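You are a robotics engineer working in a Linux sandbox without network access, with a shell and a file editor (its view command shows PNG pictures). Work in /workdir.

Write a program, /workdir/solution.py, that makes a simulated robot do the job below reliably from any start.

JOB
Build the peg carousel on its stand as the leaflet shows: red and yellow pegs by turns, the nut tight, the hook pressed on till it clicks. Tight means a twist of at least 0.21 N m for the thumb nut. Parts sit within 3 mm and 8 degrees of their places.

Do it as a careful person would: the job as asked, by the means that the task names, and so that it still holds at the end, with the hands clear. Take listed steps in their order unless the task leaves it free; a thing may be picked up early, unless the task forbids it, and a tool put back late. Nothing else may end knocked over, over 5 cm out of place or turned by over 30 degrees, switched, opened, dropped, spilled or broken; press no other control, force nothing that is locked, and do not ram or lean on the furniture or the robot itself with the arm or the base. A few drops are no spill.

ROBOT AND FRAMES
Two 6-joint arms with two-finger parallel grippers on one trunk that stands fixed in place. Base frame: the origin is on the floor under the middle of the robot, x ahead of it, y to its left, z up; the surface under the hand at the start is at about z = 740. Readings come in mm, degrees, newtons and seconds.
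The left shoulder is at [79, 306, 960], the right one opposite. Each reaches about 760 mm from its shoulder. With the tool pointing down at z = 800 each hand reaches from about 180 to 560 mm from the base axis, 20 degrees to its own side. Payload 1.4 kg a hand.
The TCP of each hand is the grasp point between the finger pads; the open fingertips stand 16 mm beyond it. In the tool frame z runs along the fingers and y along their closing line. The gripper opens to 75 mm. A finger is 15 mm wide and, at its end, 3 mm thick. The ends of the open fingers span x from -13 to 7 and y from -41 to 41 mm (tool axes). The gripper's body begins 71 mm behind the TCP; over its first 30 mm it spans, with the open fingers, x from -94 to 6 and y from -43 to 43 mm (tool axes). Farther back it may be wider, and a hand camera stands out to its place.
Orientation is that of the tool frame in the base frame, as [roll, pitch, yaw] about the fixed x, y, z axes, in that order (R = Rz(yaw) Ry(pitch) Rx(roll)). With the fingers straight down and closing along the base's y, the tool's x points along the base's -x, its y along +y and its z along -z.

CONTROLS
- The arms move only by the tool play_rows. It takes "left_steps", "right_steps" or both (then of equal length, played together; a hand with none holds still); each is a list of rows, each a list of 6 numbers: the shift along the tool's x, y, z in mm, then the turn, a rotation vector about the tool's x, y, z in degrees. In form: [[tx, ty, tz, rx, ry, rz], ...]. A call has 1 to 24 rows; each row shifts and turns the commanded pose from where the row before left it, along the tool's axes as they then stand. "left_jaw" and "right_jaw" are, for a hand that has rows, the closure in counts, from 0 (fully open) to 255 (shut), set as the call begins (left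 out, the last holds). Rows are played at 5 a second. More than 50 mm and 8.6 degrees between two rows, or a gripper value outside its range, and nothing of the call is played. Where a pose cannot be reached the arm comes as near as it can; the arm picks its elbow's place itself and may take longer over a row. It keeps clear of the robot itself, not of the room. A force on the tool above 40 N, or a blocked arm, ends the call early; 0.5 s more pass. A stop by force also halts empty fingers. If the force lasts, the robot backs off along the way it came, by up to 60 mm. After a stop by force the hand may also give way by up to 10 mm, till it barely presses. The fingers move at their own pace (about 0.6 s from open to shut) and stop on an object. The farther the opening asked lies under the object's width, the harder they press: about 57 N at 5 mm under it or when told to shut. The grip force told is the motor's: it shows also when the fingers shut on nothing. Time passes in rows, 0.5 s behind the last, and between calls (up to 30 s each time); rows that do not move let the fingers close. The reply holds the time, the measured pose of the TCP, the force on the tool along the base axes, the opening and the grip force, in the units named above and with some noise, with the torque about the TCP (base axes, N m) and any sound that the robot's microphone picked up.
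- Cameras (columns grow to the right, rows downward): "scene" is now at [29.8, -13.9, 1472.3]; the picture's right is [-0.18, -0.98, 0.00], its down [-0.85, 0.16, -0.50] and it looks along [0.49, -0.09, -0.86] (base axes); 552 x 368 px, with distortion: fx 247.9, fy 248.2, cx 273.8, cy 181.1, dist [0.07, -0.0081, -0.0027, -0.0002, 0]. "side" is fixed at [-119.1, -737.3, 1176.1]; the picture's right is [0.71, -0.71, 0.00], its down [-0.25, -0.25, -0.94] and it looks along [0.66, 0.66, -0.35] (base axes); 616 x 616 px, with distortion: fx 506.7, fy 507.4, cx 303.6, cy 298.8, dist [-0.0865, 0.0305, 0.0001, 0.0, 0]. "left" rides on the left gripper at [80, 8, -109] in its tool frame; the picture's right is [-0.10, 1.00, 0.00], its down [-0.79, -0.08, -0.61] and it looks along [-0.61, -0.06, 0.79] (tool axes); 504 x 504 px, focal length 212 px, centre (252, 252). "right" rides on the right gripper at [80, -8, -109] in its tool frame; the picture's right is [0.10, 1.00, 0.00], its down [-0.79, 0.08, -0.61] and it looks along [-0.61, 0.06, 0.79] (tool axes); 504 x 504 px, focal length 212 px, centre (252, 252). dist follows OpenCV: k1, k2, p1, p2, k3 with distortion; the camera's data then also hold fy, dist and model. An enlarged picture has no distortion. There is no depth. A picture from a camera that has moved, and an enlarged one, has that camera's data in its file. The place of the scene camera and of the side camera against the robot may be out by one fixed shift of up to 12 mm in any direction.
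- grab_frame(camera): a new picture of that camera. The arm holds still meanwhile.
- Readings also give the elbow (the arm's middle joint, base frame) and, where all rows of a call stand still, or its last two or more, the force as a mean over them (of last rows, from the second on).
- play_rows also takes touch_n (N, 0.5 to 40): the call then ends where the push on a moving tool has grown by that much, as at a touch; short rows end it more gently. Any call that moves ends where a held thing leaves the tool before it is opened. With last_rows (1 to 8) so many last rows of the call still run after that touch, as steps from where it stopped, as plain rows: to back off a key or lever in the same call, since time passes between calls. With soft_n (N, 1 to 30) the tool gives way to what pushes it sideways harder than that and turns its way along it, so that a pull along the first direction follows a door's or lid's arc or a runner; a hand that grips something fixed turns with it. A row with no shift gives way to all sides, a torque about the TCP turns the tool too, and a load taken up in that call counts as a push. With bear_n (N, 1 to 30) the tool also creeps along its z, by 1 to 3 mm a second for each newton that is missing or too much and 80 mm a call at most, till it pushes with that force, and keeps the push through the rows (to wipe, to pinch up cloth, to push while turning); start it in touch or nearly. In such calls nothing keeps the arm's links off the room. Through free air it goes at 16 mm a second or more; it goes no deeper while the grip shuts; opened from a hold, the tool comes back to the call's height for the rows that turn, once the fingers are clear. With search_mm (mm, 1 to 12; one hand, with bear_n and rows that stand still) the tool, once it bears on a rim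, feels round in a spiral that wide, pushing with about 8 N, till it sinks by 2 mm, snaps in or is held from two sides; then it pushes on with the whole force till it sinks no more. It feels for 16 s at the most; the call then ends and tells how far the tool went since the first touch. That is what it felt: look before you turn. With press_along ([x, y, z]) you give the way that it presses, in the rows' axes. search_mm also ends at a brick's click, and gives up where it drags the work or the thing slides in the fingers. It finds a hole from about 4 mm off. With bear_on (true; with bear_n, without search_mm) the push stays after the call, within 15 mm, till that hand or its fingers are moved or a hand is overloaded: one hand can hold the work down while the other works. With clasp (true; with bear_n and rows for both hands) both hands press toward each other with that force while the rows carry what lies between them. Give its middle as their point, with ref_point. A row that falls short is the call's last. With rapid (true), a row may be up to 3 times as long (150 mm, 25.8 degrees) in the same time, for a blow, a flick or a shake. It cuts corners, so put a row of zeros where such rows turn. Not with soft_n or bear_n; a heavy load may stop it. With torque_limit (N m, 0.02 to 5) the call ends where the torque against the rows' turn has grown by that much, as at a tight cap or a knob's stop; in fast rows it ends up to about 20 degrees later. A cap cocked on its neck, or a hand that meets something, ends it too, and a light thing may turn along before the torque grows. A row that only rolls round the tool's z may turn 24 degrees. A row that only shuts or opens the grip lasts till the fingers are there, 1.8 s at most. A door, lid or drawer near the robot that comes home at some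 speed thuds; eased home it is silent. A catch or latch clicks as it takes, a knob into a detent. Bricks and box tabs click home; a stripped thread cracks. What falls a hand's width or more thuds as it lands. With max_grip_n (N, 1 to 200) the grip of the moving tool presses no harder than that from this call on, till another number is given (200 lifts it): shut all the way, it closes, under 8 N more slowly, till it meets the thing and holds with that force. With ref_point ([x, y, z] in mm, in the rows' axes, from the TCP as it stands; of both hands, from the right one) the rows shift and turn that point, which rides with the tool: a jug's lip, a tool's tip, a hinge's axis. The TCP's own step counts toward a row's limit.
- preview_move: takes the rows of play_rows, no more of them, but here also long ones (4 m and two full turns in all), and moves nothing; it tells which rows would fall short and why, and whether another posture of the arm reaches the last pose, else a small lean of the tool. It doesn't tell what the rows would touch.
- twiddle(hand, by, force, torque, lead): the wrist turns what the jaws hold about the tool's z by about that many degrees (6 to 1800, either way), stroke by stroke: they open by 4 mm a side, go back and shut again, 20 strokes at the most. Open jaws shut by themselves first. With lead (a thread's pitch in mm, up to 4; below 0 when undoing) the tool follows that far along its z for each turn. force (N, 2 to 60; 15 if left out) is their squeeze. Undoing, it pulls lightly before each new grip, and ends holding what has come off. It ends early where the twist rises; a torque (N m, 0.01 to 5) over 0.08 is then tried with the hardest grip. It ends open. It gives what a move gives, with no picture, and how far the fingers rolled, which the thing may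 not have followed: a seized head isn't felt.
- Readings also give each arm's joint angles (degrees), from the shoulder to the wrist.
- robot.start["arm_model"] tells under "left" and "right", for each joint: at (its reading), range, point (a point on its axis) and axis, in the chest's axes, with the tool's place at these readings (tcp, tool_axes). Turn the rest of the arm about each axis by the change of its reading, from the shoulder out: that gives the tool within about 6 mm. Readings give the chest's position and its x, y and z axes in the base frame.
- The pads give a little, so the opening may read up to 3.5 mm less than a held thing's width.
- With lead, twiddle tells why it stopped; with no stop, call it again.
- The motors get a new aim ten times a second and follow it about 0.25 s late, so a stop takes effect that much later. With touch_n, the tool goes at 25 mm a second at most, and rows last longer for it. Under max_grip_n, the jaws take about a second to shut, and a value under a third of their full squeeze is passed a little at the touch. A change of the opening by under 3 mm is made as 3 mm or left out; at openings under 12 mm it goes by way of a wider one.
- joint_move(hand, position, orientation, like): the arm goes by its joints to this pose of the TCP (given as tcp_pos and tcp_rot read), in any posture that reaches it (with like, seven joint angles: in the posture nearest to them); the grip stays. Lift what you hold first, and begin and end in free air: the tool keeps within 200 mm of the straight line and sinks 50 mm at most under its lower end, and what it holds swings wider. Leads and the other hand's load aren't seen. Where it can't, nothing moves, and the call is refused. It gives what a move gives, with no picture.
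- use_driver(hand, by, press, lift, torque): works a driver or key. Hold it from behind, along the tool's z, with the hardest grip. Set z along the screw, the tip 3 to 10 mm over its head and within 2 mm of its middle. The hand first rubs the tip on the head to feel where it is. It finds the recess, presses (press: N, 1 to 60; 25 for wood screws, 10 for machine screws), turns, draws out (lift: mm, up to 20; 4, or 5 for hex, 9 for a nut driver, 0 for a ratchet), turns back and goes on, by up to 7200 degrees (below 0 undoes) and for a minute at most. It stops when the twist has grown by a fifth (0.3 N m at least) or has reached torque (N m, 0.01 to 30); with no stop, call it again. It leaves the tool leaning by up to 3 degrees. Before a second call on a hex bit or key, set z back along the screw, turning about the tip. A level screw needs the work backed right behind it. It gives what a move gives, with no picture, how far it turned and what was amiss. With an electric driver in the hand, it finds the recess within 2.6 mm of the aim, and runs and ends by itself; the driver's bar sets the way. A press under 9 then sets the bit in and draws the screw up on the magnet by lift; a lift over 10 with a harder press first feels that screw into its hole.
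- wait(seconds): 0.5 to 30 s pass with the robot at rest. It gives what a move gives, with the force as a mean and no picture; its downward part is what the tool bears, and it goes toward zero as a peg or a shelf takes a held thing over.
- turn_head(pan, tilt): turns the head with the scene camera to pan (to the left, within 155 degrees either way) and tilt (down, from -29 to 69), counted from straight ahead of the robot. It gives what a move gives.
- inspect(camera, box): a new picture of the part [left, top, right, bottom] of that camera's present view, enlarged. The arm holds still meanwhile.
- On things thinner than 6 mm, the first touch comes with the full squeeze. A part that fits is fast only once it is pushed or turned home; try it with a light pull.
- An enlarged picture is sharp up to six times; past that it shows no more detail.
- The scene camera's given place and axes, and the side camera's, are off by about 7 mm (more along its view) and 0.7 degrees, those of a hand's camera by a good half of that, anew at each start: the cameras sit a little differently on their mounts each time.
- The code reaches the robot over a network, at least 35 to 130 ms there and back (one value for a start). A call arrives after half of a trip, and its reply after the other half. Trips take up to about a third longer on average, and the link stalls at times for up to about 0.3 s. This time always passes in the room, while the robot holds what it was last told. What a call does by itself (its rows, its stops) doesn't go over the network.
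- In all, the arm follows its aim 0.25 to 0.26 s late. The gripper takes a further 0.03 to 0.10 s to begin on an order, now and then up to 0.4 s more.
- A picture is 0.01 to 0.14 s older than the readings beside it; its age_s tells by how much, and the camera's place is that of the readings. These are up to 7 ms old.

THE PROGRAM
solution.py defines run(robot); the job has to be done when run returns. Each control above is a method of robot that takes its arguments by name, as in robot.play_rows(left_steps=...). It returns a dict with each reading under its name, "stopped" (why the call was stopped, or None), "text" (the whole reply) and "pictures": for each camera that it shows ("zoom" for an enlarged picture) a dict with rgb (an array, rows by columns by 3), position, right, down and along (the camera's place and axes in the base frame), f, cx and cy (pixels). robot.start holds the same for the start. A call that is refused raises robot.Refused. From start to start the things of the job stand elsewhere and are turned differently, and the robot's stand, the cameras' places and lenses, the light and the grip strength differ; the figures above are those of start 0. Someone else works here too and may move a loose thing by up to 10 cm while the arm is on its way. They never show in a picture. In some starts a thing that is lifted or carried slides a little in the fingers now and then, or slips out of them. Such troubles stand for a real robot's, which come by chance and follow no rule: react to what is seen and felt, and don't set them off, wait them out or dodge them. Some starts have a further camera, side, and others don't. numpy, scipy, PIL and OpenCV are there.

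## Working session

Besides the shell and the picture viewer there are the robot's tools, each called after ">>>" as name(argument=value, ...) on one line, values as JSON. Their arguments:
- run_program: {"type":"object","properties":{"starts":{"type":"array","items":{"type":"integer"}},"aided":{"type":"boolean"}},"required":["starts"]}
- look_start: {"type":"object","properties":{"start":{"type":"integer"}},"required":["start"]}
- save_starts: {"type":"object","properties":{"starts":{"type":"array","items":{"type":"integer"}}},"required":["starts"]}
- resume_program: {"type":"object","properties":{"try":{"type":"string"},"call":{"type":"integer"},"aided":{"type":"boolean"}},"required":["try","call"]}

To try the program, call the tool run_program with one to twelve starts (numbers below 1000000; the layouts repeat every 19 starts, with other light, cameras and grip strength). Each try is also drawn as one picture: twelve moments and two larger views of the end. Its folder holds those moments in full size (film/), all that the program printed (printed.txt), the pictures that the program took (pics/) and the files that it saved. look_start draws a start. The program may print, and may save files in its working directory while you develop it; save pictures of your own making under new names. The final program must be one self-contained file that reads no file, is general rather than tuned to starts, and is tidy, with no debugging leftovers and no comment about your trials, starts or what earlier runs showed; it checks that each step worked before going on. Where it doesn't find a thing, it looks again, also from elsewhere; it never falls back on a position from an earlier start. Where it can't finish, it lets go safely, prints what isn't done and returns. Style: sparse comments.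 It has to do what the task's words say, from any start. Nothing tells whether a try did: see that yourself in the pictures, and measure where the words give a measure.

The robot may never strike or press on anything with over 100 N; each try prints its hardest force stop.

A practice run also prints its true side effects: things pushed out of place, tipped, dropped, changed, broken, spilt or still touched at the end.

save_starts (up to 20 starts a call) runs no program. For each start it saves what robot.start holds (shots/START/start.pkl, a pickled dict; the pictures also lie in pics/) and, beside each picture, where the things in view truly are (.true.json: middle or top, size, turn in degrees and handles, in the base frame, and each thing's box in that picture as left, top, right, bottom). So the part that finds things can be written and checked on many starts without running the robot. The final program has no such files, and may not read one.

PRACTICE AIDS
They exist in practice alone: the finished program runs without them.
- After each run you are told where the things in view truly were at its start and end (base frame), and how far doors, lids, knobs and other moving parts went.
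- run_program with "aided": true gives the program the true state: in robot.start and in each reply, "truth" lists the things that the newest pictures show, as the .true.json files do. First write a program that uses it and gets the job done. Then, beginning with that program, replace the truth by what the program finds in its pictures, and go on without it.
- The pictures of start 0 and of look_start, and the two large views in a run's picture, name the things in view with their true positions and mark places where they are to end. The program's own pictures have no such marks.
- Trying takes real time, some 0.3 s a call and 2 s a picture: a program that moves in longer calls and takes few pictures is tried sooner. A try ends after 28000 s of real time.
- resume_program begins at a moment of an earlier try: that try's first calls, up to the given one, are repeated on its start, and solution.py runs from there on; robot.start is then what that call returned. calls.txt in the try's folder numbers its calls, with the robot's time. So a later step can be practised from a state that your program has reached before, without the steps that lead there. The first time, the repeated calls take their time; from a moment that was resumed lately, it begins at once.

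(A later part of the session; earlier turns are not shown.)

```bash
cd /workdir; cat src/d_vision.py; cat dev/v2.py; sed -n 30,80p dev/lib.py
```

```text
# ---------------------------------------------------------------- pictures and edge fitting

def ramp(x, zero, one):
    return np.clip((x - zero) / (one - zero), 0, 1)


def camera_pose(picture):
    u, _, vt = np.linalg.svd(np.c_[picture['right'], picture['down'], picture['along']])
    return pose(u @ vt, picture['position'])


class View:
    """A picture without distortion, with its camera's pose T in the kit frame.

    blind are the bodies that ride with the camera, in its frame, others those of the other hand, and things the rest."""

    def __init__(self, picture, T, gains=(1, 1, 1), blind=(), others=(), things=()):
        self.rgb, self.f, self.T = picture['rgb'], picture['f'], T
        self.blind, self.others, self.things = list(blind), list(others), list(things)
        self.c = np.array([picture['cx'], picture['cy']]) - 0.5
        self.h, self.w = self.rgb.shape[:2]
        self.image = cv2.GaussianBlur(self.rgb.astype(np.float32), (0, 0), 0.7)
        self.balance(gains)

    def balance(self, gains):
        self.gains, self.maps = np.asarray(gains, np.float32), {}

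    def project(self, C):
        return self.f * C[..., :2] / np.maximum(C[..., 2:], 1.0) + self.c

    def pixel(self, P):
        return self.project(apply(inv(self.T), P))

    def inside(self, uv, margin=3):
        return (uv > margin).all(-1) & (uv[..., 0] < self.w - 1 - margin) & (uv[..., 1] < self.h - 1 - margin)

    def ray(self, uv):
        d = (np.asarray(uv, float) - self.c) / self.f
        return np.concatenate([d, np.ones(d.shape[:-1] + (1,))], -1) @ self.T[:3, :3].T

    def on_plane(self, uv, z):
        d = self.ray(uv)
        return self.T[:3, 3] + d * ((z - self.T[2, 3]) / np.minimum(d[..., 2:], -1e-3))

    def mat_colours(self):
        """The colours at a grid of places on the mat that nothing known hides."""
        P = np.array([[x, y, 0] for x in np.linspace(*MAT_X, 42)[2:-2] for y in np.linspace(*MAT_Y, 90)[2:-2]])
        C = apply(inv(self.T), P)
        C = C[(C[:, 2] > 30) & self.inside(self.project(C))]
        C = C[~self.blocked(C)]
        u, v = np.round(self.project(C)).astype(int).T
        colours = self.image[v, u][~masked(self, self.others + self.things)[v, u]]
        return colours[np.ptp(colours * self.gains, axis=1) < 0.27 * colours.max(1)]

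    def blocked(self, C):
        """Which points (camera frame) the things that ride with the camera hide."""
        hidden = np.zeros(len(C), bool)
        for shape, M in self.blind:
            Mi = inv(M)
            hidden |= shape.hides(apply(Mi, C), Mi[:3, 3], 1.5)
        return hidden

    def share(self, colour):
        """How much each pixel looks like a material, from 0 to 1."""
        if 'hsv' not in self.maps:
            clipped = ramp(self.image.min(2, keepdims=True), 215, 250)
            hsv = cv2.cvtColor(self.image * (self.gains + (1 - self.gains) * clipped), cv2.COLOR_RGB2HSV)
            mat = self.mat_colours()
            level = np.percentile(mat.mean(1), 45) if len(mat) > 12 else 115.0
            self.maps['hsv'] = hsv[..., 0], hsv[..., 1], hsv[..., 2], level
        if colour not in self.maps:
            h, s, v, level = self.maps['hsv']
            neutral = ramp(s, 0.24, 0.14)
            self.maps[colour] = {
                TEAL: lambda: ramp(np.abs(h - 182), 38, 26) * ramp(s, 0.2, 0.42),
                RED: lambda: ramp(np.abs(wrap(h)), 17, 11) * ramp(s, 0.3, 0.5),
                YELLOW: lambda: ramp(h, 38, 43) * ramp(h + 50 * s, 65, 72) * ramp(h, 80, 70) * ramp(s, 0.19, 0.26),
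                WOOD: lambda: ramp(h, 14, 22) * ramp(h + 50 * s, 72, 65) * ramp(s + ramp(v, 190, 225) * 0.1, 0.2, 0.3),
                WHITE: lambda: ramp(s - ramp(v, 1.6 * level, 2 * level) * 0.03, 0.135, 0.085)
                * ramp(v, min(1.15 * level, 200), min(1.45 * level, 230)),
                BLACK: lambda: ramp(s, 0.45, 0.3) * (0.75 * ramp(v / level, 0.92, 0.68) + 0.25 * ramp(v / level, 0.5, 0.38)),
                DARK: lambda: ramp(s, 0.45, 0.3) * ramp(v, 1.1 * level, 0.8 * level),
                MAT: lambda: neutral * ramp(v, 1.5 * level, 1.25 * level),
                PLAIN: lambda: np.ones_like(v),
            }[colour]().astype(np.float32)
        return self.maps[colour]

    def shaded(self, colour):
        """This view with a material's test relaxed for faces that the light doesn't reach."""
        share, view = self.share(colour), copy.copy(self)
        _, s, v, _ = self.maps['hsv']
        shade = 0.5 * ramp(s, 0.3, 0.2) * ramp(v, 45, 70) if colour == WHITE else 0.8 * ramp(v, 55, 35)
        view.maps = {**self.maps, colour: np.maximum(share, shade).astype(np.float32)}
        return view


def sample(image, uv):
    uv = uv.astype(np.float32)
    return cv2.remap(image, uv[..., 0], uv[..., 1], cv2.INTER_LINEAR, borderMode=cv2.BORDER_REPLICATE)


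def visible_edges(view, shape, T, others=(), most=500):
    """Indices of the shape's edge points that the view should show, and which of them are on its outline."""
    M = inv(view.T) @ T
    eye = inv(M)[:3, 3]
    ray = unit(eye - shape.P)
    a, b = (ray * shape.n1).sum(1), (ray * shape.n2).sum(1)
    rim = (a * b < 0) | (shape.flat & (shape.colour == MAT))
    C = apply(M, shape.P)
    k = np.flatnonzero(((a * b < 0) | (shape.sharp & (a > 0.08) & (b > 0.08))) & (C[:, 2] > 25)
                       & view.inside(view.project(C)))
    seen = np.minimum(shape.spacing[k] * view.f / C[k, 2] * np.linalg.norm(np.cross(ray[k], shape.tangent[k]), axis=1), 6)
    k = k[np.diff(np.floor(np.cumsum(seen) / max(2.0, seen.sum() / (1.4 * most))), prepend=0) > 0]
    k = k[~shape.hides(shape.P[k], eye, -0.05)]
    k = k[~view.blocked(C[k])]
    for other, To in [*others, *view.others]:
        N = inv(To) @ T
        P, e = apply(N, shape.P[k]), apply(N, eye)
        if len(k) and near_segment(other.centre, P.mean(0), e) < other.radius + np.ptp(P, axis=0).max():
            k = k[~other.hides(P, e)]
    return k, rim[k]


def near_segment(p, a, b):
    t = np.clip((p - a) @ (b - a) / max((b - a) @ (b - a), 1e-9), 0, 1)
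    return np.linalg.norm(a + t * (b - a) - p)


class Matches:
    """For edge points of a shape, the likeliest picture edges across them."""

    def __init__(self, view, shape, T, seen, reach):
        k, self.rim = seen
        self.view, self.P, self.reach = view, shape.P[k], reach
        self.empty = len(k) < 4
        if self.empty:
            return
        M = inv(view.T) @ T
        self.uv = view.project(apply(M, self.P))
        t = unit(view.project(apply(M, self.P + 0.1 * shape.tangent[k])) - self.uv)
        n = np.c_[-t[:, 1], t[:, 0]]
        out = view.project(apply(M, self.P + 0.1 * shape.outward[k])) - self.uv
        self.n = n * np.where((out * n).sum(1) < 0, -1, 1)[:, None]
        step = max(0.5, reach / 16)
        pad = int(np.ceil(2.5 / step))
        s = np.arange(-round(reach / step) - pad, round(reach / step) + pad + 1) * step
        line = self.uv[:, None] + self.n[:, None] * s[:, None]
        profile = sum(sample(view.image, line + o * t[:, None]) for o in (-1.5, 0, 1.5)) / 3
        w = max(1, round(1 / step))
        slope = np.linalg.norm(np.roll(profile, -w, 1) - np.roll(profile, w, 1), axis=2) / 2
        slope *= np.clip(125 / (profile.mean(2) + 10), 1, 2.2)
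        like = np.ones_like(slope)
        for colour in np.unique(shape.colour[k]):
            rows = shape.colour[k] == colour
            like[rows] = sample(view.share(colour), line[rows])
        inner, outer = np.roll(like, pad, 1), np.roll(like, -pad, 1)
        fits = np.where(self.rim[:, None], (0.12 + 0.88 * inner) * (1 - 0.55 * outer), 0.7 * (0.1 + 0.9 * inner * outer))
        before, after = np.roll(slope, 1, 1), np.roll(slope, -1, 1)
        strength = fits * ramp(slope, 2.5, 12) * (0.6 + 0.4 * ramp(slope, 12, 45)) * ((slope >= before) & (slope > after))
        strength[:, :pad] = strength[:, -pad:] = 0
        place = s + step * np.clip(0.5 * (before - after) / np.minimum(before - 2 * slope + after, -1e-6), -1, 1)
        best = np.argsort(-strength * np.exp(-0.5 * (s / reach) ** 2), axis=1)[:, :3]
        self.offsets, self.strengths = np.take_along_axis(place, best, 1), np.take_along_axis(strength, best, 1)

    def residuals(self, M, scale):
        """Points in the camera frame, their pixel gradients, residuals and weights for the camera-from-shape pose M."""
        C = apply(M, self.P)
        d = self.offsets - ((self.view.project(C) - self.uv) * self.n).sum(1)[:, None]
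        w = self.strengths / (1 + (d / scale) ** 2) ** 2
        best = w.argmax(1)[:, None]
        g = self.view.f * self.n / C[:, 2:]
        g = np.c_[g, -(g * C[:, :2]).sum(1) / C[:, 2]]
        return C, g, np.take_along_axis(d, best, 1)[:, 0], np.take_along_axis(w, best, 1)[:, 0]

    def tally(self, M):
        """How many outline points there are, and how many outline and inner points have an edge close by."""
        if self.empty:
            return np.zeros(3)
        met = np.minimum(self.residuals(M, 1.5)[3] / 0.4, 1)
        return np.array([self.rim.sum(), met[self.rim].sum(), met[~self.rim].sum()])


def spread(shift, turn, axes=np.eye(3)):
    """Information matrix of independent errors in place (mm) and turn (degrees) along some axes."""
    R = np.kron(np.eye(2), axes[:3, :3])
    return R @ np.diag(1 / np.r_[np.broadcast_to(shift, 3), np.broadcast_to(turn, 3)].astype(float) ** 2) @ R.T


def doubt_of(shift, turn, axes=np.eye(3)):
    """The covariance of such errors."""
    return np.linalg.inv(spread(shift, turn, axes))


def nudged(T, x, pivot):
    return shifted(turned(T, from_vec(x)[:3, :3], pivot), x[:3])


def offset_from(T, T0, point):
    """Shift of a point of T and turn, against T0, in the outer frame's axes."""
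    return np.r_[apply(T, point) - apply(T0, point), to_vec(T @ inv(T0))[3:]]


def solve_pose(groups, T, point, priors, scales, edge_error):
    """Gauss-Newton on a pose T. groups(T) yields matches, their camera-from-shape pose, the camera's pose and a sign."""
    H = np.eye(6) * 1e-6
    for scale in scales:
        pivot = apply(T, point)
        H, b = np.eye(6) * 1e-6, np.zeros(6)
        for T0, info in priors:
            H, b = H + info, b - info @ offset_from(T, T0, point)
        for m, M, camera, sign in groups(T):
            if m.empty:
                continue
            C, g, d, w = m.residuals(M, scale)
            g = sign * g @ camera[:3, :3].T
            J = np.c_[g, np.radians(np.cross(apply(camera, C) - pivot, g))]
            w = w / (edge_error * max(scale, 0.8)) ** 2
            H, b = H + J.T @ (J * w[:, None]), b + J.T @ (w * d)
        T = nudged(T, np.linalg.solve(H, b), pivot)
    return T, H


def scales_for(reach):
    return np.maximum(np.array([0.8, 0.6, 0.4, 0.3, 0.25]) * reach, 0.7)


def fit_body(views, shape, T, priors, reaches, others=()):
    """Fit a shape's pose to views.

    Returns the pose, its information matrix, and the support of outline and inner edges with the outline's length."""
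    for reach in reaches:
        found = [Matches(v, shape, T, visible_edges(v, shape, T, others, 300), reach) for v in views]
        T, H = solve_pose(lambda X: [(m, inv(m.view.T) @ X, m.view.T, 1) for m in found],
                          T, shape.centre, priors, scales_for(reach), 3.0)
    tally = sum(m.tally(inv(m.view.T) @ T) for m in found)
    return T, H, np.r_[tally[1:] / max(tally[0], 12), tally[0]]


def fuse(views, shape, T, doubt, start, hiding, error):
    """Fit a pose to views in turn, each with a small error of its own. hiding(T) tells what may hide the shape.

    Returns the pose and, for each view, the pose as it shows there, its edge support and how well it is in sight."""
    fits = {}
    for view in views:
        centre = apply(T, shape.centre)
        ray = centre - view.T[:3, 3]
        axes, distance = swing(EZ, unit(ray)), np.linalg.norm(ray)
        total = doubt + doubt_of([error, error, 0.012 * distance], [0.8, 0.8, 0.3], axes)
        aside = np.sqrt(np.diag(axes.T @ total[:3, :3] @ axes)[:2].max())
        aside += 0.6 * shape.radius * np.radians(np.sqrt(np.diag(total)[3:].max()))
        reaches = [r for r in (24, 14, 8) if r < 2.5 * aside * view.f / distance]
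        X = start
        for some in filter(None, (reaches, [5, 3])):
            X, H, support = fit_body([view], shape, X, [(T, np.linalg.inv(total))], some, hiding(X))
        fits[view] = X, support[0], min(support[2] / 50, 1)
        if support[0] > 0.42 and support[2] > 15:
            gain = doubt @ np.linalg.inv(total)
            start = T = nudged(T, gain @ offset_from(X, T, shape.centre), centre)
            doubt = doubt - gain @ (total - np.linalg.inv(H)) @ gain.T
    return T, fits


def fit_camera(view, bodies, others, point, priors, reaches):
    """Fit a view's camera pose to bodies of known pose. Returns its information matrix and the edge support."""
    for reach in reaches:
        found = [(Matches(view, s, T, visible_edges(view, s, T, [b for b in bodies if b[0] is not s] + list(others),
                                                    700 if s is STAND else 250), reach), T) for s, T in bodies]
        view.T, H = solve_pose(lambda X: [(m, inv(X) @ T, X, -1) for m, T in found],
                               view.T, point, priors, scales_for(reach), 3.0)
    tally = sum(m.tally(inv(view.T) @ T) for m, T in found)
    return H, tally[1] / max(tally[0], 1), tally[0]


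def silhouette(view, shape, T, origin=(0, 0), size=None, scale=1.0):
    """The shape's mask in a window of the view."""
    mask = np.zeros(size or (view.h, view.w), np.uint8)
    M = inv(view.T) @ T
    for s in shape.solids:
        C = apply(M, s.points)
        if C[:, 2].min() > 5:
            uv = (view.project(C) + 0.5 - origin) * scale - 0.5
            cv2.fillConvexPoly(mask, cv2.convexHull(np.round(np.clip(uv, -4000, 4000) * 8).astype(np.int32)), 1, shift=3)
    return mask


def masked(view, bodies):
    return sum((silhouette(view, *body) for body in bodies), np.zeros((view.h, view.w), np.uint8)) > 0
# v2.py cols size START[:RUN]/n ...
exec(open('/workdir/dev/lib.py').read().replace("'/workdir/src/[a-y]_*.py'","'/workdir/src/[a-f]_*.py'"))
ims=[]
for a in sys.argv[3:]:
    s,n=a.split('/');s=s.split(':');n=int(n);v,b=getview(rundir(s[0],int(s[1]) if len(s)>1 else None),abs(n));ims.append(draw(v,b if n>0 else [],2 if v.w<600 and int(sys.argv[2])>600 else 1))
mont(ims,int(sys.argv[1]),'/workdir/pics/m.png',int(sys.argv[2]),sys.argv[3:])
    for kind in ('cover','hook','red','yellow','nut','arm'):
        f=find_parts(v,kind,COUNTS[kind],known,ign);parts+=f;known+=[p.body for p in f]
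    return o,K,v,sol,parts
def nominal_mount(hand):
    s = 1 if hand == 'left' else -1
    along = unit([-80, -8 * s, 103.6]);right = unit(np.cross(EZ, along)) * -1
    return pose(np.c_[right, np.cross(along, right), along], [80, 8 * s, -109])
def note(*a,**k): pass
SH=dict(SHAPES,STAND=STAND,HUB=HUB,PALM=PALM,F1=FINGERS[1],F0=FINGERS[-1],CAMERA=CAMERA)
def rundir(s,n=None): return sorted(glob.glob(f'/workdir/runs/{"%03d"%n if n else "*"}_start{s}'))[-1]
def getview(d,n):
    o=pickle.load(open(f'{d}/v{n:03d}.pkl','rb'));rgb=cv2.imdecode(o['jpg'],1)[...,::-1].copy()
    v=View(dict(rgb=rgb,f=o['f'],cx=o['c'][0]+.5,cy=o['c'][1]+.5),o['T'],o['gains'],[(SH[k],T) for k,T in o['blind']],[(SH[k],T) for k,T in o.get('others',())]);v.world=[(SH[k],T) for k,T in o.get('world',())];v.things=v.world
    return v,[(SH[k],T) for k,T in o['bodies']]
def calls(d):
    out=[]
    with open(d+'/calls.pkl','rb') as f:
        while True:
            try: out.append(pickle.load(f))
            except EOFError: return out
```

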